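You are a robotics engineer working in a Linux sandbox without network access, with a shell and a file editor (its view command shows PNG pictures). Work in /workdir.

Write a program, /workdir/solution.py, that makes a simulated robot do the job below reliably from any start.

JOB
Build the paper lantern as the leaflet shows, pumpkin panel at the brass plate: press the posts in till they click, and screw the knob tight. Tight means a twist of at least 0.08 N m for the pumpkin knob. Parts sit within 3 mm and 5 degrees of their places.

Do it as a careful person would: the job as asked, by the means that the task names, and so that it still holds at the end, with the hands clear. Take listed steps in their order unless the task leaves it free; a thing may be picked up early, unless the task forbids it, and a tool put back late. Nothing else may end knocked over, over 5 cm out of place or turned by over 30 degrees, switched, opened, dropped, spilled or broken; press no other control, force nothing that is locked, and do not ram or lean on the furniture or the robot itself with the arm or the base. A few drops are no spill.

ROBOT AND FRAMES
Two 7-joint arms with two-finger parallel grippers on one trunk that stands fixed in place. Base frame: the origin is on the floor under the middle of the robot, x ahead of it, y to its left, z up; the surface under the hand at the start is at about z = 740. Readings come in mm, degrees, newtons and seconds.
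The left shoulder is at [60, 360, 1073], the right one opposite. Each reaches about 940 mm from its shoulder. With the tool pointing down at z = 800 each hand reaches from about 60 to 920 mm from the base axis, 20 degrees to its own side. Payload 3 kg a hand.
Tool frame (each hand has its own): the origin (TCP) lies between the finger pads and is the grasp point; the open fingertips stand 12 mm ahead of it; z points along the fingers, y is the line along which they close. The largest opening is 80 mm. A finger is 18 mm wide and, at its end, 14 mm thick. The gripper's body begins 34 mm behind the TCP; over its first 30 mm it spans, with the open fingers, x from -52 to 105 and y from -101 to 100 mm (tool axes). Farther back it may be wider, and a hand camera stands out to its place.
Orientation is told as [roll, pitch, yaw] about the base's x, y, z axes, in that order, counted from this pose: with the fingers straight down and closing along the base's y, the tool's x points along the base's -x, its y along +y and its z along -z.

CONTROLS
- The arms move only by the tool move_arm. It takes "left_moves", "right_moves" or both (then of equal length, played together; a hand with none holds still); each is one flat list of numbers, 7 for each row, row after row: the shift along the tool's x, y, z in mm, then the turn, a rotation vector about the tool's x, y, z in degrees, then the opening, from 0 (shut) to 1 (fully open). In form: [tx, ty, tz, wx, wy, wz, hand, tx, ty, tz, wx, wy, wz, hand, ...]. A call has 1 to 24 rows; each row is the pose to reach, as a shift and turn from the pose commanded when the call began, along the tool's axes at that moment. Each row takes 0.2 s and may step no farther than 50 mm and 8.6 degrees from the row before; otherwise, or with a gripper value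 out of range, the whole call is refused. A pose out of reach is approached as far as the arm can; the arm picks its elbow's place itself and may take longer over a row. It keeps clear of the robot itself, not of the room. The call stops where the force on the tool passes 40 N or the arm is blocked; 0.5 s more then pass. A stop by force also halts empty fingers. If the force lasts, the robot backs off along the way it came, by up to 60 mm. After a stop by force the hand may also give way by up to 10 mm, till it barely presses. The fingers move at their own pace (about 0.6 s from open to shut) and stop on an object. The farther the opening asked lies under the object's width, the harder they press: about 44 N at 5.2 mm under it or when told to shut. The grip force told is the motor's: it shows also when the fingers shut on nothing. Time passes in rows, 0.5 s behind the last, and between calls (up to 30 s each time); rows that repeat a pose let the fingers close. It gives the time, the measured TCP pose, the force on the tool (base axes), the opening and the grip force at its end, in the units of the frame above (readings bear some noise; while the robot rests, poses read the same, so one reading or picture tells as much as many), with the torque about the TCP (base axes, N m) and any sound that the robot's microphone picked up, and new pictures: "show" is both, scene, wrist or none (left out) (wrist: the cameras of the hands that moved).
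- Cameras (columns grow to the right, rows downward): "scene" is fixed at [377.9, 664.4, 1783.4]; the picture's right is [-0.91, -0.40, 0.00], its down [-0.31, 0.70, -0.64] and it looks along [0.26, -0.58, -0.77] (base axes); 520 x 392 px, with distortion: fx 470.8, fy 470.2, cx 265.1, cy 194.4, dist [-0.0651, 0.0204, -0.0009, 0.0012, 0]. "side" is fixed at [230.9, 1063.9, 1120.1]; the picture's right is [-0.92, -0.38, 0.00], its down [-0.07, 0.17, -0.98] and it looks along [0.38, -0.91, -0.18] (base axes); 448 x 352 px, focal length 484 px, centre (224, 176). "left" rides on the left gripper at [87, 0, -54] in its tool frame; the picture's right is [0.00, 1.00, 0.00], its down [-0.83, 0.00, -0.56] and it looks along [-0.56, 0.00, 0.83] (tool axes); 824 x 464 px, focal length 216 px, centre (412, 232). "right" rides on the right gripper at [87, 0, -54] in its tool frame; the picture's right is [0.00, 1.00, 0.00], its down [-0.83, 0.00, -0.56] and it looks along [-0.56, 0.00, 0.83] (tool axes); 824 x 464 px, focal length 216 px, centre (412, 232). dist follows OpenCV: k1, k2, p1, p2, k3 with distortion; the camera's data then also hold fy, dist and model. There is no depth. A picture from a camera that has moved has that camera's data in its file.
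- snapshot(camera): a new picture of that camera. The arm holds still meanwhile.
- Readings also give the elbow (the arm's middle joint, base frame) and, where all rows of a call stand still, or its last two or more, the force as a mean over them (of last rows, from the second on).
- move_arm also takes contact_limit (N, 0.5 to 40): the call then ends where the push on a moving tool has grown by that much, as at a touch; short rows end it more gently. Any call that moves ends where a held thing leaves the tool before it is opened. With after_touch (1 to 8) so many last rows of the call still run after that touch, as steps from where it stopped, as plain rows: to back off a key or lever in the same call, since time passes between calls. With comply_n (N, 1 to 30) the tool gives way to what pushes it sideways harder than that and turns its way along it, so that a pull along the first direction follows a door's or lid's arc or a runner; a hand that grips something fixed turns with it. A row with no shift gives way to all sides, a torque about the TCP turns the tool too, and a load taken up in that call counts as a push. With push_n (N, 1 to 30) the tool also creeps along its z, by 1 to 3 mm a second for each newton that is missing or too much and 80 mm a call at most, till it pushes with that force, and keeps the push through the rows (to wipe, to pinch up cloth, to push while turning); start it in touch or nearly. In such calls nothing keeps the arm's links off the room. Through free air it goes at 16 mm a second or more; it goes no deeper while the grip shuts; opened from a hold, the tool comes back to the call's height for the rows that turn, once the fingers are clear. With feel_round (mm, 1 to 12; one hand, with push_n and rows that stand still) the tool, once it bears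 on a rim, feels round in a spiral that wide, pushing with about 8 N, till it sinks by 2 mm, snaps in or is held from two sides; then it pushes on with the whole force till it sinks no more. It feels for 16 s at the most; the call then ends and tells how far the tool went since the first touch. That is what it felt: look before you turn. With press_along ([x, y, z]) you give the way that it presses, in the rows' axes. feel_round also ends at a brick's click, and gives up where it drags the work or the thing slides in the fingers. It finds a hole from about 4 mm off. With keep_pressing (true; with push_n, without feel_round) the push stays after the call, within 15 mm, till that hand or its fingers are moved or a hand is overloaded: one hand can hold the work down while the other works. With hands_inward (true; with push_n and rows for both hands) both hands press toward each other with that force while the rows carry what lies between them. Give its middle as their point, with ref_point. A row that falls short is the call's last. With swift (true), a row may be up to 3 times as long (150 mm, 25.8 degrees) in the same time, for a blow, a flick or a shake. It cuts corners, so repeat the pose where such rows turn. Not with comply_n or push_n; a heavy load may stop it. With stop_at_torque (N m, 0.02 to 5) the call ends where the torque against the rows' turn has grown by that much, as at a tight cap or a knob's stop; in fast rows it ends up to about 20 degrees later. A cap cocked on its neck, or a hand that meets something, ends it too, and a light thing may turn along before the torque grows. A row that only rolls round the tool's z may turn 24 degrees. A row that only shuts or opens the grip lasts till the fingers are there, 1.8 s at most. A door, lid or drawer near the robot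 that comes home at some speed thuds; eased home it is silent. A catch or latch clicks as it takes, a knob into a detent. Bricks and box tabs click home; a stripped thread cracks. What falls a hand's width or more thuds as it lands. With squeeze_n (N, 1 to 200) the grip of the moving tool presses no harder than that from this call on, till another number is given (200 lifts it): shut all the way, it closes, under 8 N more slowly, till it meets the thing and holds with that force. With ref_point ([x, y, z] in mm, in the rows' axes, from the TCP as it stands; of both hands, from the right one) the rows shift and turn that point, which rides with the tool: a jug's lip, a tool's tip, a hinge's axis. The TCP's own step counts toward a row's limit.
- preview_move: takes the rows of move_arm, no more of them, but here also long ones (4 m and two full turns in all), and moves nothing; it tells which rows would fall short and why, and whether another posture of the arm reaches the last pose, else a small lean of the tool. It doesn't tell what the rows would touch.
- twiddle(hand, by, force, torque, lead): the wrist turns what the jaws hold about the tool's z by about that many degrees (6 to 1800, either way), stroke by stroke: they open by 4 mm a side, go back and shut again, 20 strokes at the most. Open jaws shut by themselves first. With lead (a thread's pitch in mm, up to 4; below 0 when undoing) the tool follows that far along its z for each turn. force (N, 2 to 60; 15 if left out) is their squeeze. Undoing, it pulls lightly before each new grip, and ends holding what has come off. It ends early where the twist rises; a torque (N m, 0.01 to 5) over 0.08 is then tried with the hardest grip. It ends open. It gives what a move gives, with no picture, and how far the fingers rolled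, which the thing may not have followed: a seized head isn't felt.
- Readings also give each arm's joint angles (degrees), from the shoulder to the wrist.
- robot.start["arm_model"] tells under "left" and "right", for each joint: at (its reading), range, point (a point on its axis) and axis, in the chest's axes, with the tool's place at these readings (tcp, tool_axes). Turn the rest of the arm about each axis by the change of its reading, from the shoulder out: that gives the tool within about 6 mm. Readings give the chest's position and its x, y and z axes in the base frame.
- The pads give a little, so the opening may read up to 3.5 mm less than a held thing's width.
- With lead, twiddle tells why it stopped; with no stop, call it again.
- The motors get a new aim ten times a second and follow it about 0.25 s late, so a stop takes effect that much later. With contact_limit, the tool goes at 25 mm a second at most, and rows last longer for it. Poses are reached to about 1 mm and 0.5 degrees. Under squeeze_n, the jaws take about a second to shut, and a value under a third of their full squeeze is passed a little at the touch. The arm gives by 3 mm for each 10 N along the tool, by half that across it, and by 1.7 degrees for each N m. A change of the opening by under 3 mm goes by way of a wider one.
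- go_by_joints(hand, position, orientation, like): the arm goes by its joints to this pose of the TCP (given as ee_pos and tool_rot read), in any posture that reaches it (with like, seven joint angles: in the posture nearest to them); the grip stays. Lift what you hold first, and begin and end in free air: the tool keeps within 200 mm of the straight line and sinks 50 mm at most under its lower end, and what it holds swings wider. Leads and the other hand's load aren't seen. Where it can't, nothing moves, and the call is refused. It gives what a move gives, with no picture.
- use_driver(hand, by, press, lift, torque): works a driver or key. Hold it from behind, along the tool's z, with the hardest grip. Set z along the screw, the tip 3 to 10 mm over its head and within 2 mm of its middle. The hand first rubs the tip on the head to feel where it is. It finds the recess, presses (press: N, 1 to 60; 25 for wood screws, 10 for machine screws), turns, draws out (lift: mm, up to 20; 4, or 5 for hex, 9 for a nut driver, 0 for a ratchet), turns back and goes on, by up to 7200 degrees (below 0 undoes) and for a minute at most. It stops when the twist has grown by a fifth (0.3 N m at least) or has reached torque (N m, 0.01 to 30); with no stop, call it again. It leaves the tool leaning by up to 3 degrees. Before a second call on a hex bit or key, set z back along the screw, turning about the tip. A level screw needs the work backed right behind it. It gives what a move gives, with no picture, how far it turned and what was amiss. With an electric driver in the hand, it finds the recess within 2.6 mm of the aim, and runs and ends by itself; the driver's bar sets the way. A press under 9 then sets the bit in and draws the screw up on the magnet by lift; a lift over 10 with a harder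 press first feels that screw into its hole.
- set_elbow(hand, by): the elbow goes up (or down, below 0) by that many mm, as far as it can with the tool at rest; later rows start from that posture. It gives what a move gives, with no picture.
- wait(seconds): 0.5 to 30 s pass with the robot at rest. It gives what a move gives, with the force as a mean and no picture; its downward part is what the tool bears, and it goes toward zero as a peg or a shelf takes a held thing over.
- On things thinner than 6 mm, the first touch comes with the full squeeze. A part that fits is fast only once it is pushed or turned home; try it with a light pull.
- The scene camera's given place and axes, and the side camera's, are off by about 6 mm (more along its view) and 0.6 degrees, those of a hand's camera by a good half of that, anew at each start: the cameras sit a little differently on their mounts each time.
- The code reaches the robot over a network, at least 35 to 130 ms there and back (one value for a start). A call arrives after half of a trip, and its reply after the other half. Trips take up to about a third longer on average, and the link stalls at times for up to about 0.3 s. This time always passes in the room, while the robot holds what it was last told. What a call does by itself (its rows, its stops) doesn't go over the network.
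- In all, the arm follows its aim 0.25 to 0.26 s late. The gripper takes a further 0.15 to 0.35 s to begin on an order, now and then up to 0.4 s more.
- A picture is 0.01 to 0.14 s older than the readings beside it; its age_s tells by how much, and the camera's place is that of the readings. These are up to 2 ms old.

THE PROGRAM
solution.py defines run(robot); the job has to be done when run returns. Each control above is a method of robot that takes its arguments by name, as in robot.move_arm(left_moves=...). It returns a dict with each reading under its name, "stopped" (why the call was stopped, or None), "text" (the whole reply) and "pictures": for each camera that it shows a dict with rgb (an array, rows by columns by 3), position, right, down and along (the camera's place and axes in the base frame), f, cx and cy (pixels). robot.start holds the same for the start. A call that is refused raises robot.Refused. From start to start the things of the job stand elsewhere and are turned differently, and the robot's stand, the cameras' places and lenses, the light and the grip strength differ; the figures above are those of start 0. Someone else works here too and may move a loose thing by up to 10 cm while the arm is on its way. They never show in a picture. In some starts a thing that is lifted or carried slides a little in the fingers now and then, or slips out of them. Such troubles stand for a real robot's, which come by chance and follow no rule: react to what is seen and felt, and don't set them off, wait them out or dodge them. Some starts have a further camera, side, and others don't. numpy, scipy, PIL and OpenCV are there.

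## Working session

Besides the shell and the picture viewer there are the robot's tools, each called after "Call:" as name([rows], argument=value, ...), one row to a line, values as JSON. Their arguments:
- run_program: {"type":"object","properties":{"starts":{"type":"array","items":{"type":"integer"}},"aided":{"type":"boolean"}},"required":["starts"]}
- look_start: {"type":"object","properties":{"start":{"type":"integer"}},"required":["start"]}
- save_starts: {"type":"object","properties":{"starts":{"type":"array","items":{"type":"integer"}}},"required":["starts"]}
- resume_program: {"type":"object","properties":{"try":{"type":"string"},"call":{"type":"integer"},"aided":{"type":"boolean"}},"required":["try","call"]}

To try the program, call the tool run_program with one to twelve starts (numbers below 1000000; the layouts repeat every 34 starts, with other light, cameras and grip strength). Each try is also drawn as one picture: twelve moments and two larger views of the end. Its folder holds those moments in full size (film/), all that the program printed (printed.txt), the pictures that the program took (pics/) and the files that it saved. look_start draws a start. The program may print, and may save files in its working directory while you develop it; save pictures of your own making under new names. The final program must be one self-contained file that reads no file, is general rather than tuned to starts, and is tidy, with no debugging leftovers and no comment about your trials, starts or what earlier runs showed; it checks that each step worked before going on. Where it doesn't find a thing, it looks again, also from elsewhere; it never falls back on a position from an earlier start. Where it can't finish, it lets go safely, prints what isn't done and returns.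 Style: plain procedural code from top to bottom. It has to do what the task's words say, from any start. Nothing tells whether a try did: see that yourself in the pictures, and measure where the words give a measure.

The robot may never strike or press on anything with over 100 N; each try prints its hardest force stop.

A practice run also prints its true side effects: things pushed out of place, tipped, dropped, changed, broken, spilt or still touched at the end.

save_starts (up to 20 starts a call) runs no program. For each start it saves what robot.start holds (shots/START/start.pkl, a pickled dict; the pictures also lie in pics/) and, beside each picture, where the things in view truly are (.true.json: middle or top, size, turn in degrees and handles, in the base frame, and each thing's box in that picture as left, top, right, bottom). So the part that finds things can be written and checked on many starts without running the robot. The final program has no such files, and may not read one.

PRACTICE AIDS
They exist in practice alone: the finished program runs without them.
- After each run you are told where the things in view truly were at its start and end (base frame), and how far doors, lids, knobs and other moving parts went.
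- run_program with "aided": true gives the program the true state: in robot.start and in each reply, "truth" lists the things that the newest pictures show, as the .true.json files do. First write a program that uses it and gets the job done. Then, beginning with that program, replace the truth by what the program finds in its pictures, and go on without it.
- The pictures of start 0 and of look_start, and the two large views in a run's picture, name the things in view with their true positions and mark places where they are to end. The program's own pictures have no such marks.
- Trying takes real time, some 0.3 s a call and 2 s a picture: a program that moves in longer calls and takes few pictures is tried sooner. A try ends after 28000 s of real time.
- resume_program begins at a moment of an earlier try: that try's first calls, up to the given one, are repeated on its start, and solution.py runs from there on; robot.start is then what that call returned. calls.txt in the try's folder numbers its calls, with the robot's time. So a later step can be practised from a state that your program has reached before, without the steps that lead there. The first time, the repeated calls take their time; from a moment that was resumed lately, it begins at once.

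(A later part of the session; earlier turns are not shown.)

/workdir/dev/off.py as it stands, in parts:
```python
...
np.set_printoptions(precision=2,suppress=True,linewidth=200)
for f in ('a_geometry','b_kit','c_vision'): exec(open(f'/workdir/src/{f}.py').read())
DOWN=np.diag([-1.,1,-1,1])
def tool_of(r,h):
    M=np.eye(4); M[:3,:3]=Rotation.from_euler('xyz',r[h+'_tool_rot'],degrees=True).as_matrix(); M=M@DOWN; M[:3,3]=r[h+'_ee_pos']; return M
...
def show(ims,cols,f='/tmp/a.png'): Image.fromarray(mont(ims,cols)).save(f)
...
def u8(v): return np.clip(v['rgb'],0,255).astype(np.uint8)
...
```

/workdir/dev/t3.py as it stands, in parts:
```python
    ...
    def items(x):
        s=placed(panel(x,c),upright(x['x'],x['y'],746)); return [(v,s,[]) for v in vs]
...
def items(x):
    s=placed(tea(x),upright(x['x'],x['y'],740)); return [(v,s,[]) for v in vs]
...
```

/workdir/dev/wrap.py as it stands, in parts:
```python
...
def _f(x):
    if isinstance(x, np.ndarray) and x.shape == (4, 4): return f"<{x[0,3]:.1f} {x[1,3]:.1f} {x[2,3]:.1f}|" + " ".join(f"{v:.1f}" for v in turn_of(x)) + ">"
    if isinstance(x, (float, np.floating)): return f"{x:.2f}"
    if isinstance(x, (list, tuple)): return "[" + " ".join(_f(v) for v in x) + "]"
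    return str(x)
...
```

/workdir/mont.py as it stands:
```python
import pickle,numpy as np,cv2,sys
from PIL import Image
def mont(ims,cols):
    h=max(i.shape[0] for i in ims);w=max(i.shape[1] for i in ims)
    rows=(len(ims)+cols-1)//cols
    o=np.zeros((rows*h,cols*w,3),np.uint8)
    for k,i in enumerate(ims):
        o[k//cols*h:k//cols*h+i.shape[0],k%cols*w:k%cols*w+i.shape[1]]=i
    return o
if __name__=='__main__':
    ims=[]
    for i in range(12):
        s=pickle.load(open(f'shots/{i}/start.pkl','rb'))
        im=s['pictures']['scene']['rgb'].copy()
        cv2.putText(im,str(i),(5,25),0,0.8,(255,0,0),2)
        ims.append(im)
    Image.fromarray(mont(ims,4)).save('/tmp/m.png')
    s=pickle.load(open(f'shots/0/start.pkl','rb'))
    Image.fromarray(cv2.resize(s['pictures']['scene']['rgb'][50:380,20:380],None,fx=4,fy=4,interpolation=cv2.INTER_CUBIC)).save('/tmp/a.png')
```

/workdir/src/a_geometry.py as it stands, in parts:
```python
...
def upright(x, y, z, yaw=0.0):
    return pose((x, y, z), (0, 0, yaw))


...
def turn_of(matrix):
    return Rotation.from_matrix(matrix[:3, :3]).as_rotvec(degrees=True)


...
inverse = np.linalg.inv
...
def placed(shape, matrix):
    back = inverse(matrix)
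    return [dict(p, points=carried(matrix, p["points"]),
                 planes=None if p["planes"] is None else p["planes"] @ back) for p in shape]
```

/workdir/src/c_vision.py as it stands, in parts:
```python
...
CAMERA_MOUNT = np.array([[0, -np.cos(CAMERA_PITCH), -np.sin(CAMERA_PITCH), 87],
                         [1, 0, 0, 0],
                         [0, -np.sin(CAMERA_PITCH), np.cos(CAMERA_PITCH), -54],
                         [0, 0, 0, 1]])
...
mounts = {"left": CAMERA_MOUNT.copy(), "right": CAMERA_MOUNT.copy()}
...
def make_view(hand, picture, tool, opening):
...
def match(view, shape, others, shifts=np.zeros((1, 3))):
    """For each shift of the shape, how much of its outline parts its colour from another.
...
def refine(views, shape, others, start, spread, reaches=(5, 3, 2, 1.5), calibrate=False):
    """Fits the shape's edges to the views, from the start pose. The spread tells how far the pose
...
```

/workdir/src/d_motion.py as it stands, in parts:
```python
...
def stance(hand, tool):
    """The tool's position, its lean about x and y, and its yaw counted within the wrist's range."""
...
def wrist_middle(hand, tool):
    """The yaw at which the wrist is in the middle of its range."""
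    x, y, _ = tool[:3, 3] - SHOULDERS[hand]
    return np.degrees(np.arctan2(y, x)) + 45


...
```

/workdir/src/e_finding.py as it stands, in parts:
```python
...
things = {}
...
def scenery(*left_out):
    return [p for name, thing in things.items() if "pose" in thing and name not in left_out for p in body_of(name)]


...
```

```bash
cd /workdir; cut -c1-240 runs/013_start1/printed.txt | head -150
```

```text
      TRUE p0 battery tea light (638.0, -48.0, 764.0) -21.0 0
      TRUE p0 pumpkin lantern panel (795.0, 215.0, 800.0) -90.0 0
      TRUE p0 bat lantern panel (795.0, -255.0, 800.0) -90.0 0
      TRUE p0 leaf lantern panel (795.0, 345.0, 800.0) -90.0 0
      TRUE p0 acorn lantern panel (795.0, -125.0, 800.0) -90.0 0
      TRUE p0 lantern roof (645.0, -333.0, 771.0) -8.0 0
      TRUE p0 corner post (640.0, 385.0, 812.0) -90.0 0
      TRUE p0 corner post (640.0, 323.0, 812.0) -90.0 0
      TRUE p0 corner post (640.0, 261.0, 812.0) -90.0 0
      TRUE p0 corner post (640.0, 199.0, 812.0) -90.0 0
      TRUE p0 pumpkin knob (664.0, -152.0, 760.0) 140.0 0
      TRUE p2 lantern foot (740.0, 45.0, 757.0) -90.0 0
10s c7 p2 candidate foot <739.8 48.8 746.0|0.0 0.0 -0.5> 0.56 [0.61 0.97]
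29s c17 p7 calibrate right <739.9 44.8 746.0|0.0 0.0 -0.3> 0.85 [0.95 0.83 0.90 0.70 0.88] <-1.6 0.4 1.7|-0.2 -0.4 -0.2>
      >> left hand out of reach, approached as far as the arm can: row 9 (row 9: joint 7 at its end (1 is at the shoulder); short by 4.0 mm and 7.0 degrees)
52s c29 p12 calibrate left <740.0 44.6 746.0|0.0 0.0 -0.0> 0.87 [0.86 0.91 0.99 0.92 0.66] <1.1 -4.3 -7.6|-0.2 -0.0 0.2>
61s c33 p14 mat [712.00 47.00] [804.00 300.00] 90.00
61s c33 p14 leaflet <909.0 -11.5 740.0|0.0 0.0 0.0> [0.59 0.50 0.53 0.62 0.40]
61s c33 p14 candidate acorn panel <796.5 -126.6 746.0|0.0 -0.0 -1.1> 0.67 [0.67 0.76]
61s c33 p14 candidate acorn panel <826.4 -98.9 746.0|0.0 -0.0 3.6> 0.10 [0.14 0.54]
61s c33 p14 candidate acorn panel <821.0 -148.4 746.0|0.0 0.1 -0.8> 0.10 [0.12 0.35]
61s c33 p14 candidate acorn panel <793.2 -117.6 746.0|0.0 0.1 3.5> 0.22 [0.25 0.43]
61s c33 p14 candidate leaf panel <802.1 350.2 746.0|0.0 -0.1 -0.5> 0.41 [0.68 0.79]
61s c33 p14 candidate leaf panel <828.2 413.3 746.0|0.0 0.0 0.3> 0.11 [0.04 0.62]
61s c33 p14 candidate leaf panel <797.5 343.0 746.0|0.0 -0.2 -0.8> 0.45 [0.87 0.93]
61s c33 p14 candidate leaf panel <831.5 392.7 746.0|0.0 -0.0 3.4> 0.20 [0.00 0.54]
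61s c33 p14 candidate bat panel <795.7 -256.6 746.0|0.0 0.0 -0.8> 0.56 [0.63 0.82]
61s c33 p14 candidate bat panel <797.4 -159.0 746.0|0.0 -0.0 0.6> 0.14 [0.00 0.45]
61s c33 p14 candidate bat panel <795.6 -257.3 746.0|0.0 0.0 -0.5> 0.57 [0.63 0.65]
61s c33 p14 candidate bat panel <832.1 -312.6 746.0|0.0 0.0 0.2> 0.03 [0.05 0.56]
61s c33 p14 candidate pumpkin panel <799.5 216.3 746.0|0.0 -0.1 -0.6> 0.52 [0.80 0.97]
61s c33 p14 candidate pumpkin panel <845.0 309.3 746.0|0.0 0.0 3.4> 0.19 [0.04 0.62]
61s c33 p14 candidate pumpkin panel <827.5 245.8 746.0|0.0 -0.0 4.0> 0.17 [0.05 0.56]
61s c33 p14 candidate pumpkin panel <795.6 211.2 746.0|0.0 0.1 0.4> 0.46 [0.84 0.87]
61s c33 p14 candidate pumpkin panel <796.7 210.7 746.0|0.0 -0.0 -1.1> 0.47 [0.88 0.94]
61s c33 p14 candidate pumpkin panel <818.5 168.4 746.0|0.0 0.0 -0.6> 0.04 [0.15 0.66]
61s c33 p14 candidate roof <645.1 -333.5 747.0|0.1 -0.1 -8.3> 0.63 [0.95 0.98]
61s c33 p14 candidate post 1 <638.9 219.9 748.0|-0.0 -0.0 0.4> 0.21 [0.21 0.64]
61s c33 p14 candidate post 1 <791.6 23.1 748.0|0.0 -0.0 0.1> 0.12 [0.03 0.35]
61s c33 p14 candidate post 1 <643.5 201.0 748.0|-0.0 -0.1 -0.0> 0.48 [0.67 0.76]
61s c33 p14 candidate post 1 <607.0 -349.1 748.0|0.0 0.0 0.0> 0.10 [0.03 0.75]
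61s c33 p14 candidate post 1 <664.3 454.7 748.0|0.0 0.0 -1.9> 0.24 [0.00 0.58]
61s c33 p14 candidate post 1 <639.6 384.6 748.0|0.0 0.0 -0.7> 0.24 [0.83 0.83]
61s c33 p14 candidate post 1 <641.3 258.8 748.0|0.0 -0.0 -1.6> 0.35 [0.51 0.54]
61s c33 p14 candidate post 2 <791.6 23.1 748.0|0.0 -0.0 0.1> 0.12 [0.03 0.35]
61s c33 p14 candidate post 2 <635.5 239.0 748.0|0.0 -0.0 0.0> 0.12 [0.17 0.31]
61s c33 p14 candidate post 2 <607.0 -349.1 748.0|0.0 0.0 0.0> 0.10 [0.03 0.75]
61s c33 p14 candidate post 2 <640.7 196.0 748.0|-0.0 -0.0 -1.5> 0.53 [0.42 0.79]
61s c33 p14 candidate post 2 <664.3 454.7 748.0|0.0 0.0 -1.9> 0.24 [0.00 0.58]
61s c33 p14 candidate post 2 <641.8 259.9 748.0|0.0 -0.1 -1.1> 0.38 [0.57 0.74]
61s c33 p14 candidate post 2 <639.6 384.6 748.0|0.0 0.0 -0.7> 0.24 [0.83 0.83]
61s c33 p14 candidate post 3 <791.6 23.1 748.0|0.0 -0.0 0.1> 0.12 [0.03 0.35]
61s c33 p14 candidate post 3 <607.0 -349.1 748.0|0.0 0.0 0.0> 0.10 [0.03 0.75]
61s c33 p14 candidate post 3 <640.7 196.0 748.0|-0.0 -0.0 -1.5> 0.53 [0.42 0.79]
61s c33 p14 candidate post 3 <641.9 260.1 748.0|0.0 -0.1 -1.0> 0.36 [0.61 0.74]
61s c33 p14 candidate post 3 <641.9 386.1 748.0|0.0 0.0 0.1> 0.30 [0.33 0.77]
61s c33 p14 candidate post 3 <642.1 322.4 748.0|0.0 0.0 -1.1> 0.37 [0.56 0.68]
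61s c33 p14 candidate post 4 <791.6 23.1 748.0|0.0 -0.0 0.1> 0.12 [0.03 0.35]
61s c33 p14 candidate post 4 <607.0 -349.1 748.0|0.0 0.0 0.0> 0.10 [0.03 0.75]
61s c33 p14 candidate post 4 <640.7 196.0 748.0|-0.0 -0.0 -1.5> 0.56 [0.42 0.79]
61s c33 p14 candidate post 4 <640.0 261.0 748.0|0.0 0.0 0.0> 0.00 [0.60 0.78]
61s c33 p14 candidate post 4 <641.9 386.1 748.0|0.0 0.0 0.1> 0.30 [0.33 0.77]
61s c33 p14 candidate post 4 <642.5 322.4 748.0|-0.0 -0.1 -0.8> 0.30 [0.68 0.84]
61s c33 p14 candidate tea light <634.5 -33.4 744.0|0.1 0.1 0.0> 0.20 [0.33 0.55]
61s c33 p14 candidate tea light <495.4 -531.6 742.7|-0.3 -0.0 0.0> 0.12 [0.12 0.39]
61s c33 p14 candidate tea light <640.7 -47.0 744.9|0.6 -0.4 0.0> 0.43 [0.82 1.00]
61s c33 p14 candidate tea light <842.5 -55.5 744.0|0.0 -0.0 0.0> 0.02 [0.00 0.58]
61s c33 p14 candidate tea light <640.0 -48.6 746.4|0.0 -0.3 0.0> 0.49 [1.00 1.00]
61s c33 p14 candidate tea light <496.0 124.6 744.0|-0.0 -0.0 0.0> 0.00 [0.00 0.67]
61s c33 p14 candidate knob <665.1 -152.6 746.7|0.0 0.0 0.0> 0.67 [1.00 1.00]
61s c33 p14 candidate knob <917.5 487.5 746.0|0.0 0.0 0.0> 0.00 [0.00 0.00]
61s c33 p14 candidate knob <917.5 -298.5 746.0|0.0 0.0 0.0> 0.00 [0.00 0.33]
61s c33 p14 candidate knob <804.7 244.1 745.9|0.0 0.0 0.0> 0.29 [0.13 0.24]
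61s c33 p14 candidate knob <832.0 -391.5 746.0|0.0 0.0 0.0> 0.00 [0.00 0.00]
61s c33 p14 spot <682.0 73.0 746.0|0.0 0.0 0.0>
61s c33 p14 plan foot right 0 [739.97  44.62 775.4    0.     0.    -0.02] 0 0 9.00
98s c36 p15 measure foot <740.1 45.0 746.0|0.0 0.0 -0.3> 0.87 0.74
104s c39 p16 measure foot <740.0 44.8 746.0|0.0 0.0 -0.3> 0.96 0.80
106s c41 p17 measure foot <739.7 44.4 746.0|0.0 0.0 -0.3> 0.83 0.80
108s c42 p17 closed foot 46.80 <-0.6 -0.5 -0.1|-0.1 -0.0 -0.2>
      TRUE p18 lantern foot (681.0, 73.0, 757.0) -90.0 0
115s c46 p18 measure foot <681.0 72.6 746.0|0.0 0.0 0.2> 0.96 0.74
115s c46 p18 plan post 1 left 0 [643.29 201.04 852.    -0.02  -0.09  -0.04] 0 0 5.00
122s c49 p19 measure post 1 <640.3 198.6 748.0|-0.0 -0.1 -0.1> 0.94 0.98
124s c51 p20 measure post 1 <640.6 198.5 748.0|-0.1 -0.1 -0.3> 0.95 0.98
127s c53 p21 measure post 1 <640.2 198.6 748.0|-0.1 -0.1 -0.5> 0.87 0.94
129s c54 p21 closed post 1 17.60 <0.9 -0.2 0.3|0.1 -0.0 0.2>
      TRUE p22 corner post (728.0, 25.0, 856.0) -90.0 0
134s c57 p22 held post 1 <-0.1 0.0 -0.1|0.0 -0.0 -0.0> 0.88 <-2.2 -0.0 0.3|0.0 1.9 -0.0> 0.94
134s c57 p22 measure foot <680.7 72.9 746.0|0.0 0.0 0.4> 0.80 0.77
      TRUE p23 corner post (728.0, 26.0, 836.0) -90.0 0
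135s c59 p23 held post 1 <-0.0 0.0 0.0|0.0 -0.0 -0.0> 0.84 <-2.1 0.0 0.3|0.0 2.4 -0.0> 0.93
135s c59 p23 measure foot <681.1 72.9 746.0|0.0 0.0 0.4> 0.82 0.77
      >> heard: snap
142s c62 p23 lowered post 1 0.01 <-0.3 -0.1 -0.0|0.1 -0.1 -0.0> [-2.5  0.7 12.9] [0.05 0.07 0.04] heard: snap
      TRUE p24 corner post (728.0, 26.0, 816.0) -90.0 0
148s c66 p24 measure foot <681.3 72.3 746.0|0.0 0.0 0.4> 0.90 0.77
148s c66 p24 sits post 1 <0.7 -0.3 -0.3|-0.1 0.1 -0.3> 1.00 [0.94]
148s c66 p24 plan post 2 left 0 [641.73 260.06 852.     0.01  -0.06  -1.03] 0 0 5.00
150s c68 p25 measure post 2 <640.8 260.5 748.0|-0.1 -0.1 -0.3> 0.95 0.96
152s c70 p26 measure post 2 <640.4 260.7 748.0|-0.1 -0.1 -0.1> 0.95 0.96
154s c72 p27 measure post 2 <640.1 260.6 748.0|-0.1 -0.1 -0.3> 0.86 0.95
157s c73 p27 closed post 2 18.00 <0.1 -0.6 -0.1|0.4 -0.1 0.2>
      TRUE p28 corner post (728.0, 118.0, 858.0) -89.0 0
161s c76 p28 held post 2 <-0.1 -0.0 -0.2|0.1 -0.0 -0.0> 0.84 <-1.1 -0.0 -0.2|0.0 0.7 -0.0> 0.84
161s c76 p28 measure foot <681.0 73.2 746.0|0.0 0.0 0.5> 0.93 0.89
      TRUE p29 corner post (728.0, 120.0, 837.0) -89.0 0
163s c78 p29 held post 2 <-0.1 0.0 -0.1|0.0 -0.0 -0.0> 0.88 <-2.2 -0.0 0.3|0.0 2.5 -0.0> 0.89
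163s c78 p29 measure foot <680.8 72.9 746.0|0.0 0.0 0.5> 0.89 0.88
      >> heard: snap
170s c81 p29 lowered post 2 0.32 <-0.6 -0.4 -0.3|0.1 -0.2 -0.1> [-3.3  0.5 13.4] [ 0.    0.12 -0.01] heard: snap
      TRUE p30 corner post (728.0, 120.0, 816.0) -89.0 0
176s c85 p30 measure foot <681.3 72.6 746.0|0.0 0.0 0.4> 0.91 0.81
176s c85 p30 sits post 2 <0.6 0.5 -0.3|0.0 0.0 0.3> 1.00 [1.]
176s c85 p30 plan post 3 left 0 [642.37 322.42 852.    -0.01  -0.09  -0.84] 0 0 5.00
179s c87 p31 measure post 3 <640.7 322.6 748.0|-0.1 -0.1 -0.1> 0.95 1.00
182s c89 p32 measure post 3 <640.8 322.7 748.0|-0.1 -0.1 -0.1> 0.94 0.96
184s c91 p33 measure post 3 <640.3 322.7 748.0|-0.1 -0.1 -0.3> 0.89 0.96
187s c92 p33 closed post 3 17.90 <1.1 -0.1 -1.2|-0.2 -0.1 0.3>
      TRUE p34 corner post (635.0, 28.0, 831.0) -90.0 0
192s c95 p34 held post 3 <-0.1 -0.0 -0.2|0.0 -0.0 -0.0> 0.35 <-0.6 0.0 -0.1|0.0 0.6 0.0> 0.35
192s c95 p34 measure foot <681.0 72.7 746.0|0.0 0.0 0.4> 0.94 0.85
      >> heard: snap
      TRUE p35 corner post (634.0, 26.0, 816.0) -90.0 0
193s c97 p35 held post 3 <-0.0 0.0 -0.0|-0.0 -0.0 0.0> 0.33 <-0.8 0.0 -1.1|0.0 0.5 0.0> 0.33
193s c97 p35 measure foot <681.3 72.7 746.0|0.0 0.0 0.6> 0.95 0.73
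197s c99 p35 lowered post 3 21.38 <0.7 -0.5 -21.4|-0.2 -0.1 0.1> [-0.6 -0.5 -1.9] [-0.12  0.06  0.  ] 
      TRUE p36 corner post (634.0, 27.0, 836.0) -89.0 3
      TRUE p36 corner post (727.0, 122.0, 830.0) -89.0 3
      TRUE p36 corner post (728.0, 28.0, 832.0) -89.0 3
      TRUE p36 lantern foot (678.0, 73.0, 774.0) -89.0 3
199s c102 p36 held post 3 <0.0 -0.1 -0.0|0.0 0.0 -0.0> 0.17 <0.9 -0.1 -0.0|0.0 1.3 -0.0> 0.30
199s c102 p36 measure foot <686.6 76.4 746.0|0.0 0.0 1.4> 0.36 0.50
199s c102 p36 candidate foot <690.0 80.0 746.0|0.0 0.0 -0.0> 0.33 [0.49]
      TRUE p37 corner post (640.0, 385.0, 812.0) -90.0 0
      TRUE p37 corner post (427.0, 379.0, 995.0) -90.0 4
      TRUE p37 corner post (521.0, 473.0, 986.0) -90.0 4
      TRUE p37 corner post (521.0, 379.0, 988.0) -90.0 4
      TRUE p37 lantern foot (470.0, 425.0, 931.0) -90.0 4
      TRUE p40 corner post (556.0, 230.0, 971.0) -90.0 5
      TRUE p40 corner post (650.0, 325.0, 961.0) -90.0 5
      TRUE p40 corner post (650.0, 231.0, 964.0) -90.0 5
      TRUE p40 lantern foot (598.0, 276.0, 908.0) -90.0 5
      TRUE p41 corner post (680.0, 388.0, 952.0) -180.0 5
      TRUE p41 corner post (775.0, 295.0, 941.0) -179.0 5
      TRUE p41 corner post (681.0, 294.0, 943.0) -180.0 5
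      TRUE p41 lantern foot (726.0, 347.0, 888.0) -180.0 5
      TRUE p42 corner post (425.0, 378.0, 993.0) -90.0 7
      TRUE p42 corner post (518.0, 472.0, 979.0) -90.0 7
      TRUE p42 corner post (518.0, 378.0, 982.0) -90.0 7
```

View /workdir/runs/013_start1/film.png

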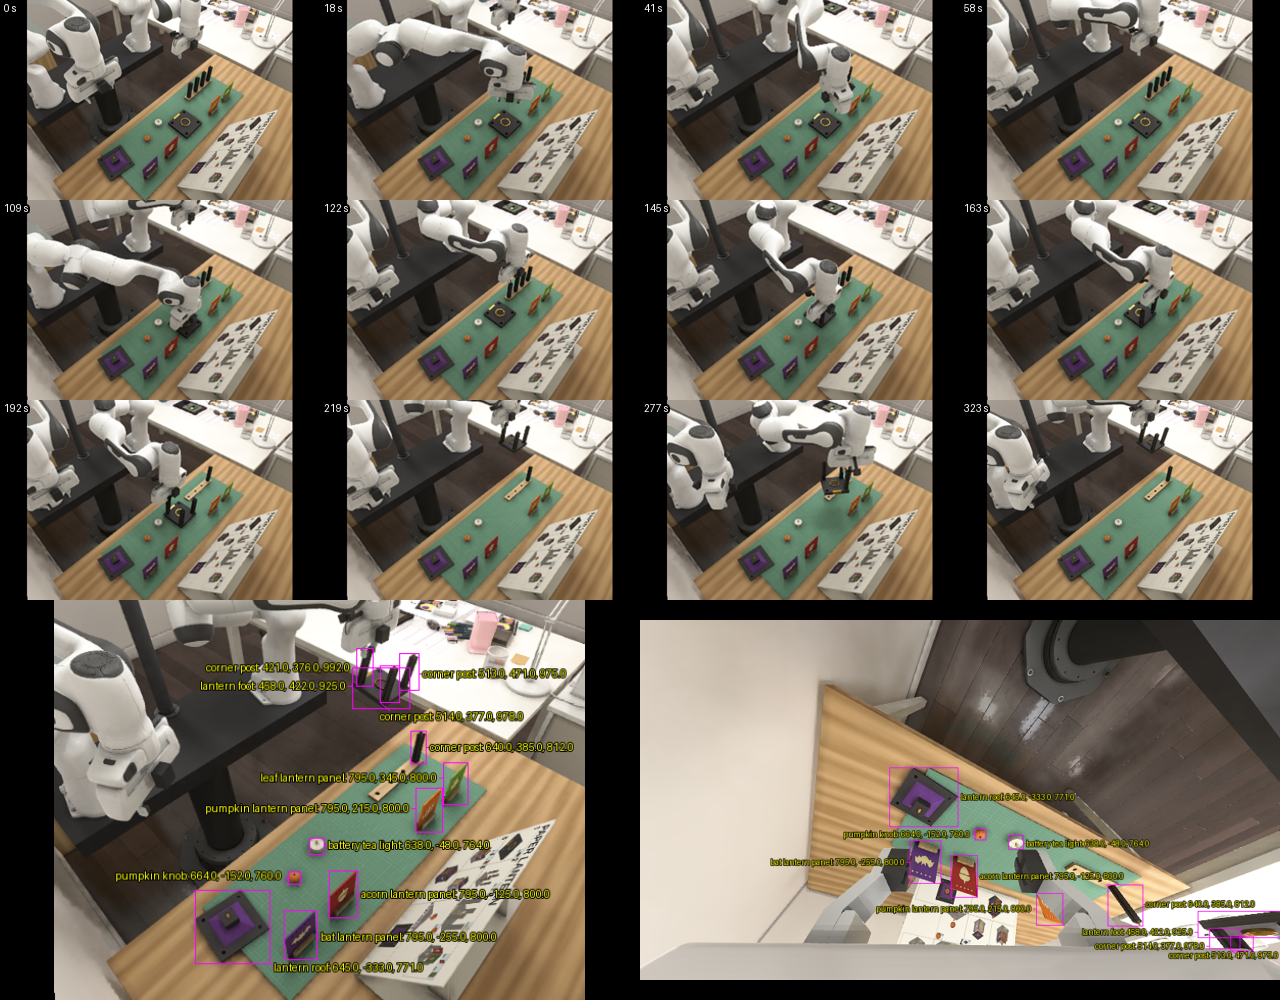

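```bash
cd /workdir/dev; sed -i "s/for f in ('a_geometry','b_kit','c_vision')/for f in ('a_geometry','b_kit','c_vision','d_motion','e_finding','f_planning','g_job')/" off.py; cat >> off.py <<'E'
import glob
def _f(x):
    if isinstance(x, np.ndarray) and x.shape == (4, 4): return f"<{x[0,3]:.1f} {x[1,3]:.1f} {x[2,3]:.1f}|" + " ".join(f"{v:.1f}" for v in turn_of(x)) + ">"
    if isinstance(x, (float, np.floating)): return f"{x:.2f}"
    if isinstance(x, (list, tuple)): return "[" + " ".join(_f(v) for v in x) + "]"
    return str(x)
def note(*a): print(*[_f(x) for x in a])
def raw(run,n): return pickle.load(open(glob.glob(f'/workdir/runs/{run:03d}_*')[0]+f'/p{n}.pkl','rb'))
def P(run,n,state=False):
    p=raw(run,n); p['rgb']=cv2.imdecode(p['rgb'],1); r=p['reading']; h=p['hand']
    v=make_view(h,p,tool_of(r,h),r[h+'_width']); v['truth']=p['truth']; v['reading']=r; v['n']=n
    if state: things.clear(); things.update(p['things']); mounts.update(p['mounts'])
    return v
def pics(run,ns,cols=2,crop=None,sc=1,gamma=.8):
    ims=[]
    for n in ns:
        im=(255*(u8(P(run,n))/255.)**gamma).astype(np.uint8)
        if crop: im=im[crop[1]:crop[3],crop[0]:crop[2]]
        im=cv2.resize(im,None,fx=sc,fy=sc,interpolation=cv2.INTER_CUBIC); cv2.putText(im,str(n),(5,20),0,0.7,(255,0,0),2); ims.append(im)
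    show(ims,cols)
E
python - <<'E'
from off import *
pics(13,[28,29,33,34,35,36],3,(270,100,554,420),2)
for n in range(50):
    p=raw(13,n);r=p['reading'];h=p['hand']
    print(n,h,stance(h,tool_of(r,h)).round(0),'elbow',r[h+'_elbow'],r[h+'_joint angles'],r[h+'_width'],'rel',round(stance(h,tool_of(r,h))[5]-wrist_middle(h,tool_of(r,h))+45))
E
```

```text
0 right [ 780. -401. 1009.    0.    0.   90.] elbow [308.0, -380.7, 1285.7] [-6.3, 34.6, 4.1, 77.9, -2.4, 67.7, -92.2] 79.7 rel 93
1 right [ 591. -388. 1030.   -0.   -0.   -0.] elbow [137.1, -364.2, 1390.1] [1.3, -0.5, -4.4, 125.6, -0.1, 54.5, -3.0] 79.7 rel 3
2 right [ 559. -129. 1030.   -0.    0.   -0.] elbow [152.6, -320.8, 1384.5] [15.1, 3.0, 10.0, 121.3, -0.8, 55.9, 25.8] 79.7 rel -25
3 right [728.  65. 912.   0.   0. -54.] elbow [329.5, -195.9, 1159.4] [31.0, 59.5, 3.1, 49.1, -2.9, 71.5, 87.5] 79.7 rel -87
4 right [732.  43. 979.  -0.   0.  31.] elbow [328.0, -220.6, 1193.5] [23.7, 54.5, 14.8, 49.4, -12.3, 77.5, 4.0] 79.7 rel 0
5 right [688.  19. 909.  -0.  -0.  31.] elbow [313.1, -245.2, 1247.8] [19.9, 43.8, 15.1, 78.9, -12.3, 58.8, 6.5] 79.7 rel 0
6 right [749.  30. 910.   0.  -0. 116.] elbow [349.9, -230.9, 1157.4] [17.0, 61.9, 26.0, 49.1, -23.7, 73.0, -79.1] 79.7 rel 87
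7 right [750.  44. 941.   0.   0. 181.] elbow [346.4, -220.0, 1138.3] [18.1, 65.9, 32.5, 38.6, -29.5, 80.6, -143.0] 79.7 rel 151
8 left [ 747.   64.  907.    0.    0. -110.] elbow [332.0, 267.1, 1229.5] [16.7, 47.0, 9.6, 72.5, -8.0, 61.6, -82.9] 80.0 rel -87
9 left [731.  48. 980.   0.   0. -25.] elbow [297.4, 241.9, 1261.0] [27.4, 40.2, -3.5, 72.9, 2.4, 67.1, -0.9] 80.0 rel 0
10 left [685.  70. 910.   0.  -0. -25.] elbow [283.7, 252.4, 1284.7] [27.6, 34.6, -3.3, 93.2, 2.2, 52.3, -1.3] 80.0 rel 0
11 left [730.  28. 909.  -0.  -0.  60.] elbow [299.4, 201.4, 1227.5] [38.6, 47.6, -17.7, 73.0, 14.9, 61.6, 79.6] 80.0 rel 87
12 left [748.  29. 937.  -0.  -0. 118.] elbow [279.0, 118.8, 1100.3] [62.3, 87.0, -96.2, 61.3, 90.4, 96.6, 118.6] 80.0 rel 143
13 left [ 561.  230. 1031.   -0.    0.   -0.] elbow [123.3, 50.1, 1167.6] [93.2, 76.6, -106.2, 121.7, 70.4, 96.4, -31.7] 80.0 rel 14
14 left [ 680.  380. 1010.    0.    0.  -90.] elbow [266.0, 146.4, 1209.5] [62.8, 64.5, -91.0, 101.8, 64.4, 86.0, -128.2] 80.0 rel -92
15 right [740.  46. 905.  -0.   0.   0.] elbow [349.4, -228.8, 1150.8] [17.1, 63.2, 29.2, 48.6, -27.0, 73.5, 39.6] 64.1 rel -31
16 right [739.  46. 790.  -0.   0.  -0.] elbow [352.9, -222.5, 1092.1] [18.8, 72.9, 25.9, 46.9, -27.5, 64.8, 40.0] 64.1 rel -31
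17 right [739.  45. 775.  -0.   0.  -0.] elbow [353.0, -219.5, 1084.4] [19.2, 74.7, 25.5, 45.6, -27.5, 64.1, 39.7] 64.1 rel -31
18 right [682.  73. 821.  -0.  -0.  -0.] elbow [347.2, -235.9, 1165.3] [16.0, 60.4, 29.1, 68.0, -29.8, 58.7, 48.0] 63.5 rel -35
19 left [644. 199. 909.   0.  -0.   0.] elbow [187.2, 58.3, 1116.6] [82.1, 82.1, -90.7, 108.7, 82.3, 88.0, -26.3] 39.9 rel 16
20 left [641. 199. 898.  -0.  -0.  -0.] elbow [181.6, 63.5, 1113.6] [82.6, 82.4, -89.5, 109.6, 83.0, 86.9, -27.1] 39.9 rel 15
21 left [641. 199. 852.  -0.  -0.  -0.] elbow [184.5, 60.6, 1113.4] [81.9, 80.9, -83.2, 109.7, 83.7, 80.4, -27.0] 39.9 rel 15
22 left [729.  26. 897.  -0.   0.   0.] elbow [254.6, 103.7, 1110.6] [67.4, 81.1, -82.7, 68.9, 79.1, 86.6, -0.3] 17.6 rel 27
23 left [730.  27. 877.  -0.   0.   0.] elbow [258.8, 99.9, 1098.3] [67.4, 83.3, -82.8, 69.1, 81.3, 85.9, -0.6] 17.6 rel 27
24 left [681.  73. 931.  -0.  -0.   0.] elbow [199.2, 75.3, 1145.6] [78.7, 75.1, -85.1, 89.5, 75.3, 85.3, -9.1] 39.4 rel 25
25 left [642. 260. 910.   0.  -0.  -1.] elbow [200.9, 76.0, 1153.9] [78.9, 74.1, -87.1, 112.6, 76.5, 81.0, -33.4] 39.4 rel 9
26 left [641. 261. 898.   0.  -0.  -1.] elbow [202.9, 76.0, 1150.5] [78.6, 74.6, -85.8, 112.7, 77.0, 80.1, -32.9] 39.4 rel 9
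27 left [640. 261. 852.   0.  -0.  -0.] elbow [205.2, 73.7, 1128.5] [77.7, 77.2, -81.4, 112.8, 81.0, 77.1, -33.2] 39.4 rel 10
28 left [728. 119. 898.  -0.  -0.   1.] elbow [249.7, 99.1, 1126.9] [68.6, 78.0, -82.0, 82.2, 77.1, 83.9, -11.4] 18.0 rel 20
29 left [727. 120. 877.  -0.  -0.   1.] elbow [250.3, 98.8, 1121.1] [68.5, 78.9, -80.3, 82.6, 77.7, 82.0, -11.7] 18.0 rel 20
30 left [682.  75. 929.   0.   0.   1.] elbow [203.7, 75.3, 1145.5] [78.2, 75.6, -85.1, 88.9, 75.3, 85.6, -8.9] 39.8 rel 25
31 left [643. 318. 912.   0.   0.  -1.] elbow [224.0, 89.9, 1159.7] [73.8, 73.5, -87.2, 113.3, 75.6, 81.2, -38.9] 39.8 rel 3
32 left [640. 322. 897.  -0.  -0.  -0.] elbow [223.0, 89.6, 1156.6] [73.7, 73.6, -85.7, 114.5, 77.0, 79.6, -39.4] 39.8 rel 3
33 left [641. 323. 851.  -0.   0.   0.] elbow [232.2, 89.3, 1135.3] [72.2, 76.0, -80.9, 114.2, 80.9, 76.4, -39.8] 39.8 rel 4
34 left [636.  28. 893.  -0.  -0.   0.] elbow [156.1, 56.6, 1127.4] [87.1, 78.6, -84.4, 95.0, 79.1, 83.5, -6.5] 17.5 rel 30
35 left [635.  26. 877.  -0.  -0.   0.] elbow [157.1, 53.0, 1122.8] [87.0, 79.1, -82.9, 95.0, 79.8, 82.0, -6.4] 17.6 rel 30
36 left [637.  28. 894.  -0.   0.   1.] elbow [160.9, 56.6, 1135.0] [86.3, 76.9, -83.1, 94.4, 77.5, 82.7, -5.9] 17.8 rel 31
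37 right [ 563. -131. 1029.    0.    0.    0.] elbow [157.0, -334.4, 1382.0] [-18.7, 4.5, 43.8, 121.0, -3.7, 55.9, 27.1] 63.5 rel -24
38 right [ 592. -389. 1028.    0.    0.   -0.] elbow [142.2, -365.0, 1386.7] [-30.9, 0.2, 27.8, 125.0, -0.1, 54.9, -3.0] 63.5 rel 3
39 right [ 783. -397. 1009.   -0.    0.   90.] elbow [307.9, -435.4, 1270.7] [-27.9, 40.3, 35.5, 76.1, -23.6, 71.0, -81.2] 63.5 rel 93
40 left [ 562.  232. 1029.   -0.    0.    0.] elbow [113.7, 67.2, 1210.2] [95.5, 67.9, -103.1, 122.2, 64.5, 88.9, -29.0] 17.8 rel 14
41 left [ 681.  383. 1010.    0.    0.  -90.] elbow [254.5, 172.6, 1256.7] [61.9, 53.0, -83.3, 102.6, 54.1, 77.3, -124.1] 17.8 rel -92
42 right [ 783. -200. 1011.    0.    0.    0.] elbow [335.5, -370.8, 1249.8] [-13.6, 45.6, 40.6, 69.6, -28.8, 74.6, 25.5] 63.5 rel -12
43 right [ 751. -298. 1010.   -0.   -0.  170.] elbow [308.1, -483.8, 1244.0] [-42.4, 51.7, 69.3, 84.4, -48.9, 77.4, -140.0] 63.5 rel 165
44 right [ 727. -307. 1008.   -0.   -0.  161.] elbow [283.9, -483.5, 1272.9] [-46.2, 45.2, 67.4, 92.2, -43.9, 72.5, -132.1] 63.5 rel 157
45 right [ 618.  -80. 1010.   -0.    0.  150.] elbow [281.4, -410.7, 1305.8] [-32.2, 37.8, 70.5, 103.6, -38.8, 67.6, -99.2] 63.5 rel 123
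46 left [ 780.  227. 1011.   -0.    0.   -0.] elbow [306.0, 172.6, 1173.9] [52.6, 70.6, -85.4, 69.2, 70.7, 93.0, -16.5] 17.8 rel 10
47 left [ 724.  198. 1011.   -0.   -0.  140.] elbow [271.0, 113.5, 1104.6] [63.7, 88.5, -107.1, 84.6, 90.2, 107.2, 119.0] 17.8 rel 154
48 left [ 560.   99. 1010.   -0.    0.   60.] elbow [92.5, 44.4, 1143.0] [99.0, 80.6, -103.2, 113.5, 76.1, 98.3, 43.6] 17.8 rel 88
49 left [ 499.  298. 1009.   -0.    0.  -60.] elbow [78.5, 68.7, 1221.6] [102.3, 66.4, -106.9, 137.5, 61.9, 83.5, -97.0] 17.8 rel -52
```

View /tmp/a.png

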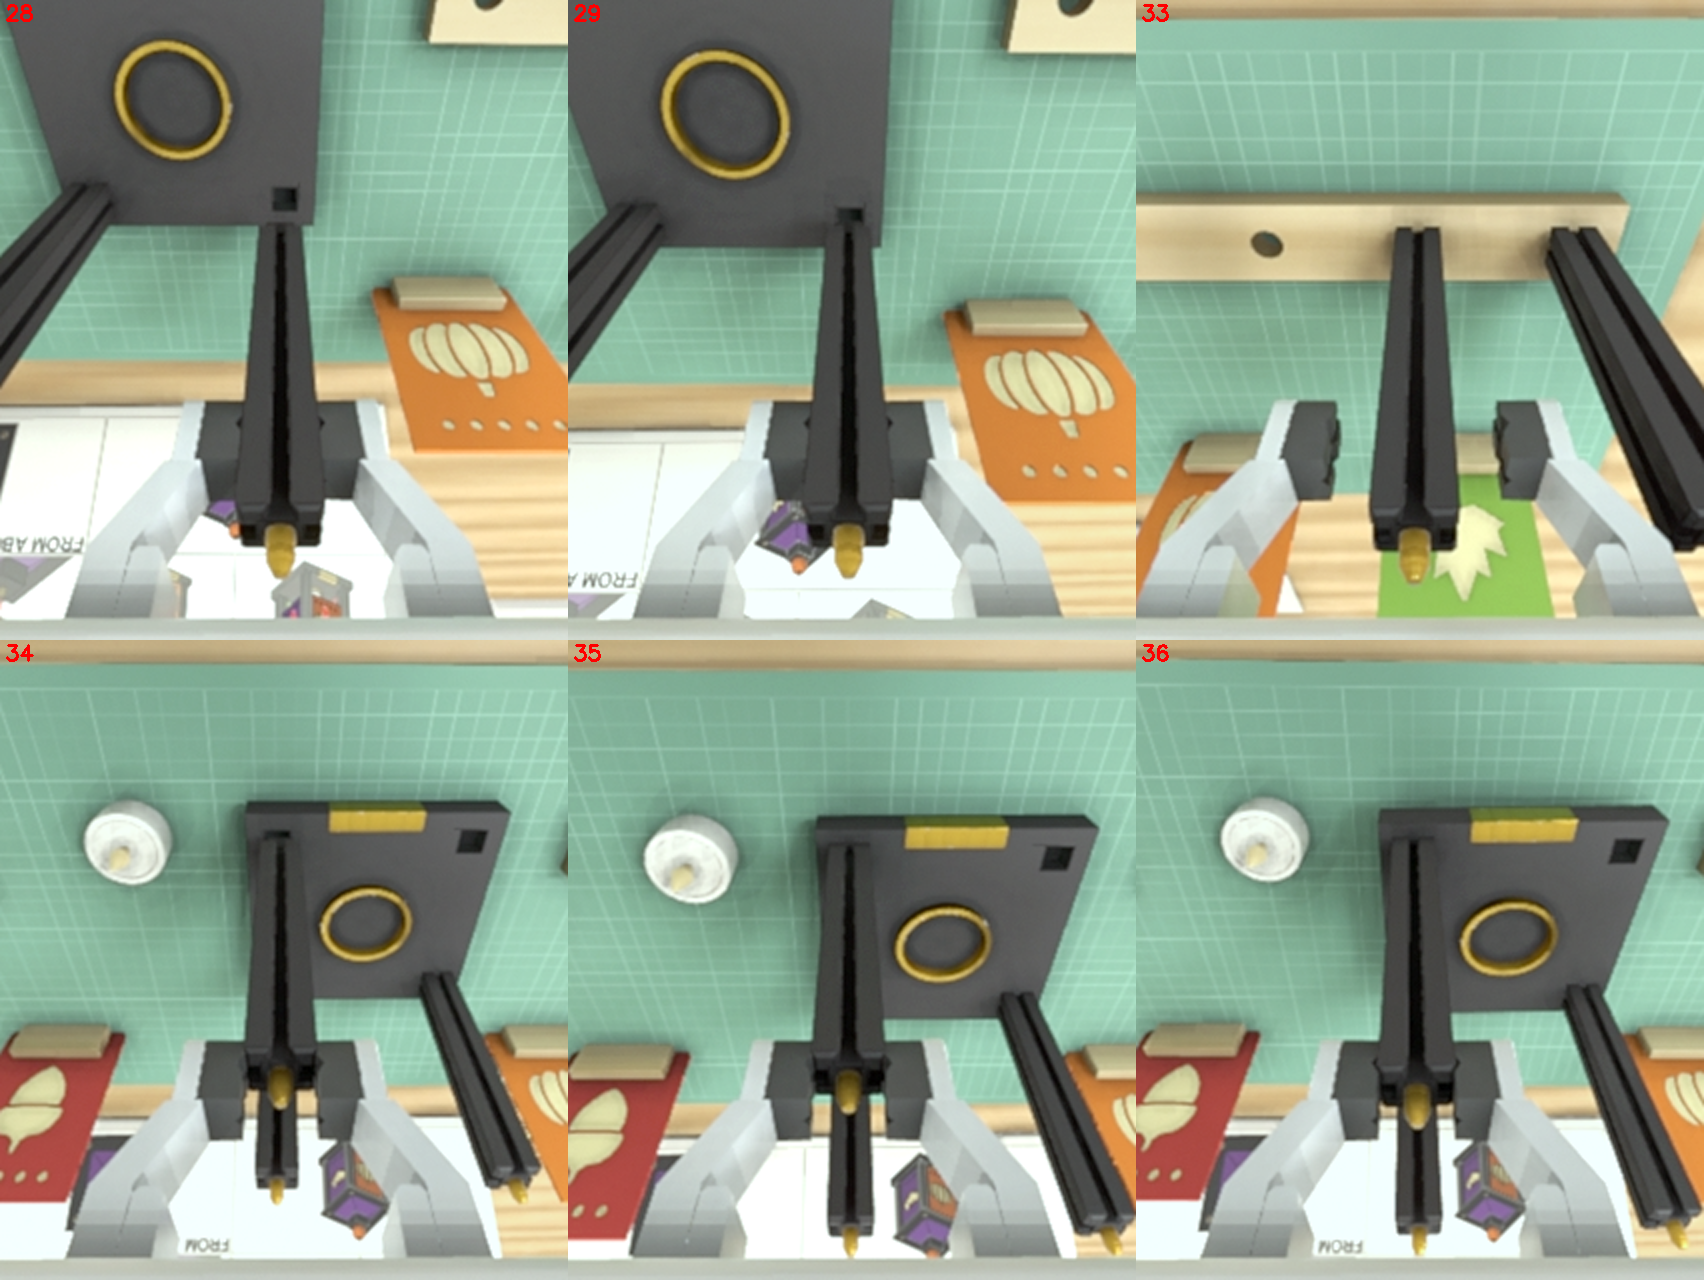

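```bash
cd /workdir/dev; python - <<'E'
from off import *
s=pickle.load(open('/workdir/shots/1/start.pkl','rb'))
for h in ('left','right'):
    m=s['arm_model'][h]
    print(h,m if not isinstance(m,dict) else '')
    if isinstance(m,dict):
        for k,v in m.items():
            if isinstance(v,list) and isinstance(v[0],dict):
                for j in v: print('  ',j)
            else: print(' ',k,v)
P(13,15,True)
print({h:_f(inverse(CAMERA_MOUNT)@mounts[h]) for h in mounts})
for n in (0,1,2,13,14):
    v=P(13,n); print(n,v['hand'],v['f'])
    for name,(x,y,z) in {'foot':(740,45,746),'acorn panel':(795,-125,746),'leaf panel':(795,345,746),'pumpkin panel':(795,215,746),'post 1':(640,199,748),'post 4':(640,385,748),'tea light':(638,-48,746),'knob':(664,-152,746)}.items():
        w,sh=refine([v],things[name]['shape'],scenery(name),upright(x,y,z),(5,5,0,0,0,3))
        print('   ',name,_f(inverse(upright(x,y,z))@w),round(sh,2),match(v,placed(things[name]['shape'],upright(x,y,z)),scenery(name)))
E
```

```text
left 
  at [7.98, -1.77, 4.86, 131.74, 0.19, 50.02, 12.69]
  range [[-164.0, 164.0], [-99.0, 99.0], [-164.0, 164.0], [6.0, 174.0], [-164.0, 164.0], [-33.0, 179.0], [-209.0, 119.0]]
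  point [[60.0, 360.0, 0.0], [60.0, 360.0, 0.0], [50.4, 361.4, 315.8], [130.7, 343.0, 318.4], [469.4, 266.3, 134.9], [469.4, 266.3, 134.9], [555.3, 246.9, 27.9]]
  axis [[0.0, 0.0, -1.0], [0.1388, 0.9903, 0.0], [0.0305, -0.0043, -0.9995], [0.2223, 0.975, 0.0026], [-0.7474, 0.1687, 0.6426], [0.2202, 0.9755, 0.0], [0.0, -0.0001, 1.0]]
  slides [False, False, False, False, False, False, False]
  tcp [555.3, 246.9, -72.1]
  tool_axes [[-1.0, 0.0004, 0.0], [0.0004, 1.0, 0.0001], [0.0, 0.0001, -1.0]]
right 
  at [7.21, -9.45, 5.35, 129.81, 1.02, 59.6, 11.99]
  range [[-164.0, 164.0], [-99.0, 99.0], [-164.0, 164.0], [6.0, 174.0], [-164.0, 164.0], [-33.0, 179.0], [-209.0, 119.0]]
  point [[60.0, -360.0, 0.0], [60.0, -360.0, 0.0], [8.5, -366.5, 311.7], [88.0, -348.7, 325.2], [452.5, -269.9, 202.0], [452.5, -269.9, 202.0], [538.6, -251.6, 95.0]]
  axis [[0.0, 0.0, 1.0], [-0.1256, 0.9921, 0.0], [-0.1629, -0.0206, 0.9864], [-0.2162, 0.9762, -0.0153], [0.8437, 0.1789, -0.5061], [-0.2074, 0.9782, 0.0], [0.0, 0.0, -1.0]]
  slides [False, False, False, False, False, False, False]
  tcp [538.6, -251.6, -5.0]
  tool_axes [[-1.0, 0.0003, 0.0], [0.0003, 1.0, 0.0], [0.0, 0.0, -1.0]]Traceback (most recent call last):
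  File "<stdin>", line 12, in <module>
NameError: name '_f' is not defined. Did you mean: 'f'?
```

```bash
cd /workdir/dev; echo "ff=_f" >> off.py; python - <<'E'
from off import *
P(13,15,True)
print({h:ff(inverse(CAMERA_MOUNT)@mounts[h]) for h in mounts})
for n in (0,1,2,13,14):
    v=P(13,n); print(n,v['hand'],v['f'])
    for name,(x,y,z) in {'foot':(740,45,746),'acorn panel':(795,-125,746),'leaf panel':(795,345,746),'pumpkin panel':(795,215,746),'post 1':(640,199,748),'post 4':(640,385,748),'tea light':(638,-48,746),'knob':(664,-152,746)}.items():
        w,sh=refine([v],things[name]['shape'],scenery(name),upright(x,y,z),(5,5,0,0,0,3))
        print('   ',name,ff(inverse(upright(x,y,z))@w),round(sh,2),match(v,placed(things[name]['shape'],upright(x,y,z)),scenery(name)))
for n in (3,5,8,10,13):
    p=raw(13,n); h=p['hand']; print(n,h,p['position']-(tool_of(p['reading'],h)@CAMERA_MOUNT)[:3,3])
E
```

```text
{'left': '<1.1 -4.3 -7.6|-0.2 -0.0 0.2>', 'right': '<-1.6 0.4 1.7|-0.2 -0.4 -0.2>'}
0 right 216.3
    foot <1.5 2.8 0.0|0.0 0.0 -0.1> 0.83 [0.46]
    acorn panel <1.1 0.4 0.0|0.0 0.0 -0.1> 0.96 [0.12]
    leaf panel <1.9 -0.0 0.0|0.0 0.0 -0.4> 0.3 [0.]
    pumpkin panel <2.7 -0.1 0.0|0.0 0.0 2.2> 0.58 [0.]
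    post 1 <3.4 0.8 0.0|0.0 0.0 0.3> 1.0 [0.13]
    post 4 <2.1 0.3 0.0|0.0 0.0 -0.1> 1.0 [0.33]
    tea light <0.1 2.3 0.0|0.0 0.0 0.0> 0.5 [0.55]
    knob <0.2 1.6 0.0|0.0 0.0 0.1> 1.0 [0.75]
1 right 216.3
    foot <3.0 -0.6 0.0|0.0 0.0 -0.2> 0.98 [0.75]
    acorn panel <1.1 -1.8 0.0|0.0 0.0 -1.1> 1.0 [0.57]
    leaf panel <4.3 -1.2 0.0|0.0 0.0 -0.8> 0.75 [0.35]
    pumpkin panel <3.4 -1.0 0.0|0.0 0.0 -0.9> 0.96 [0.48]
    post 1 <3.6 -0.4 0.0|0.0 0.0 -0.9> 1.0 [0.26]
    post 4 <0.0 0.0 0.0|0.0 0.0 0.0> 0.0 [0.]
    tea light <2.3 -0.2 0.0|0.0 0.0 0.0> 0.7 [0.5]
    knob <1.7 -0.1 0.0|0.0 0.0 -0.0> 1.0 [0.92]
2 right 216.3
    foot <1.0 -1.5 0.0|0.0 0.0 -0.3> 0.96 [0.59]
    acorn panel <2.3 -1.9 0.0|0.0 0.0 -0.8> 0.92 [0.57]
    leaf panel <1.9 -2.4 0.0|0.0 0.0 -0.9> 1.0 [0.55]
    pumpkin panel <0.3 -3.0 0.0|0.0 0.0 -0.9> 1.0 [0.58]
    post 1 <1.5 -1.2 0.0|0.0 0.0 -1.9> 0.93 [0.65]
    post 4 <2.8 -0.8 0.0|0.0 0.0 -1.4> 1.0 [0.17]
    tea light <0.7 -0.8 0.0|0.0 0.0 0.0> 0.84 [1.]
    knob <-0.1 -1.1 0.0|0.0 0.0 -0.0> 1.0 [1.]
13 left 216.3
    foot <-0.2 -0.3 0.0|0.0 0.0 -0.1> 0.9 [0.82]
    acorn panel <-2.2 1.5 0.0|0.0 0.0 1.3> 1.0 [0.83]
    leaf panel <0.3 -0.2 0.0|0.0 0.0 -0.9> 1.0 [0.88]
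    pumpkin panel <-0.4 -0.4 0.0|0.0 0.0 -0.7> 1.0 [0.9]
    post 1 <-0.4 -0.1 0.0|0.0 0.0 -1.3> 0.92 [0.76]
    post 4 <-0.1 -0.7 0.0|0.0 0.0 0.2> 0.9 [0.83]
    tea light <0.1 -0.7 0.0|0.0 0.0 0.0> 0.95 [1.]
    knob <-0.3 -0.4 0.0|0.0 0.0 0.0> 1.0 [0.92]
14 left 216.3
    foot <-0.1 -0.2 0.0|0.0 0.0 0.0> 0.89 [0.61]
    acorn panel <0.1 0.7 0.0|0.0 0.0 0.4> 0.87 [0.]
    leaf panel <-0.2 -0.3 0.0|0.0 0.0 0.4> 1.0 [1.]
    pumpkin panel <-0.3 1.1 0.0|0.0 0.0 -0.1> 0.96 [0.81]
    post 1 <0.1 -0.2 0.0|0.0 0.0 -1.3> 0.91 [0.74]
    post 4 <-0.2 -0.8 0.0|0.0 0.0 -1.1> 0.92 [0.93]
    tea light <-0.0 0.0 0.0|0.0 0.0 -0.0> 0.73 [1.]
    knob <0.2 -1.0 0.0|0.0 0.0 0.0> 1.0 [0.45]
3 right [-1.09 -0.77 -0.7 ]
5 right [-0.7 -0.7  0.5]
8 left [-0.18 -0.64 -1.45]
10 left [ 1.05  0.06 -1.2 ]
13 left [ 1.5   0.51 -1.3 ]
```

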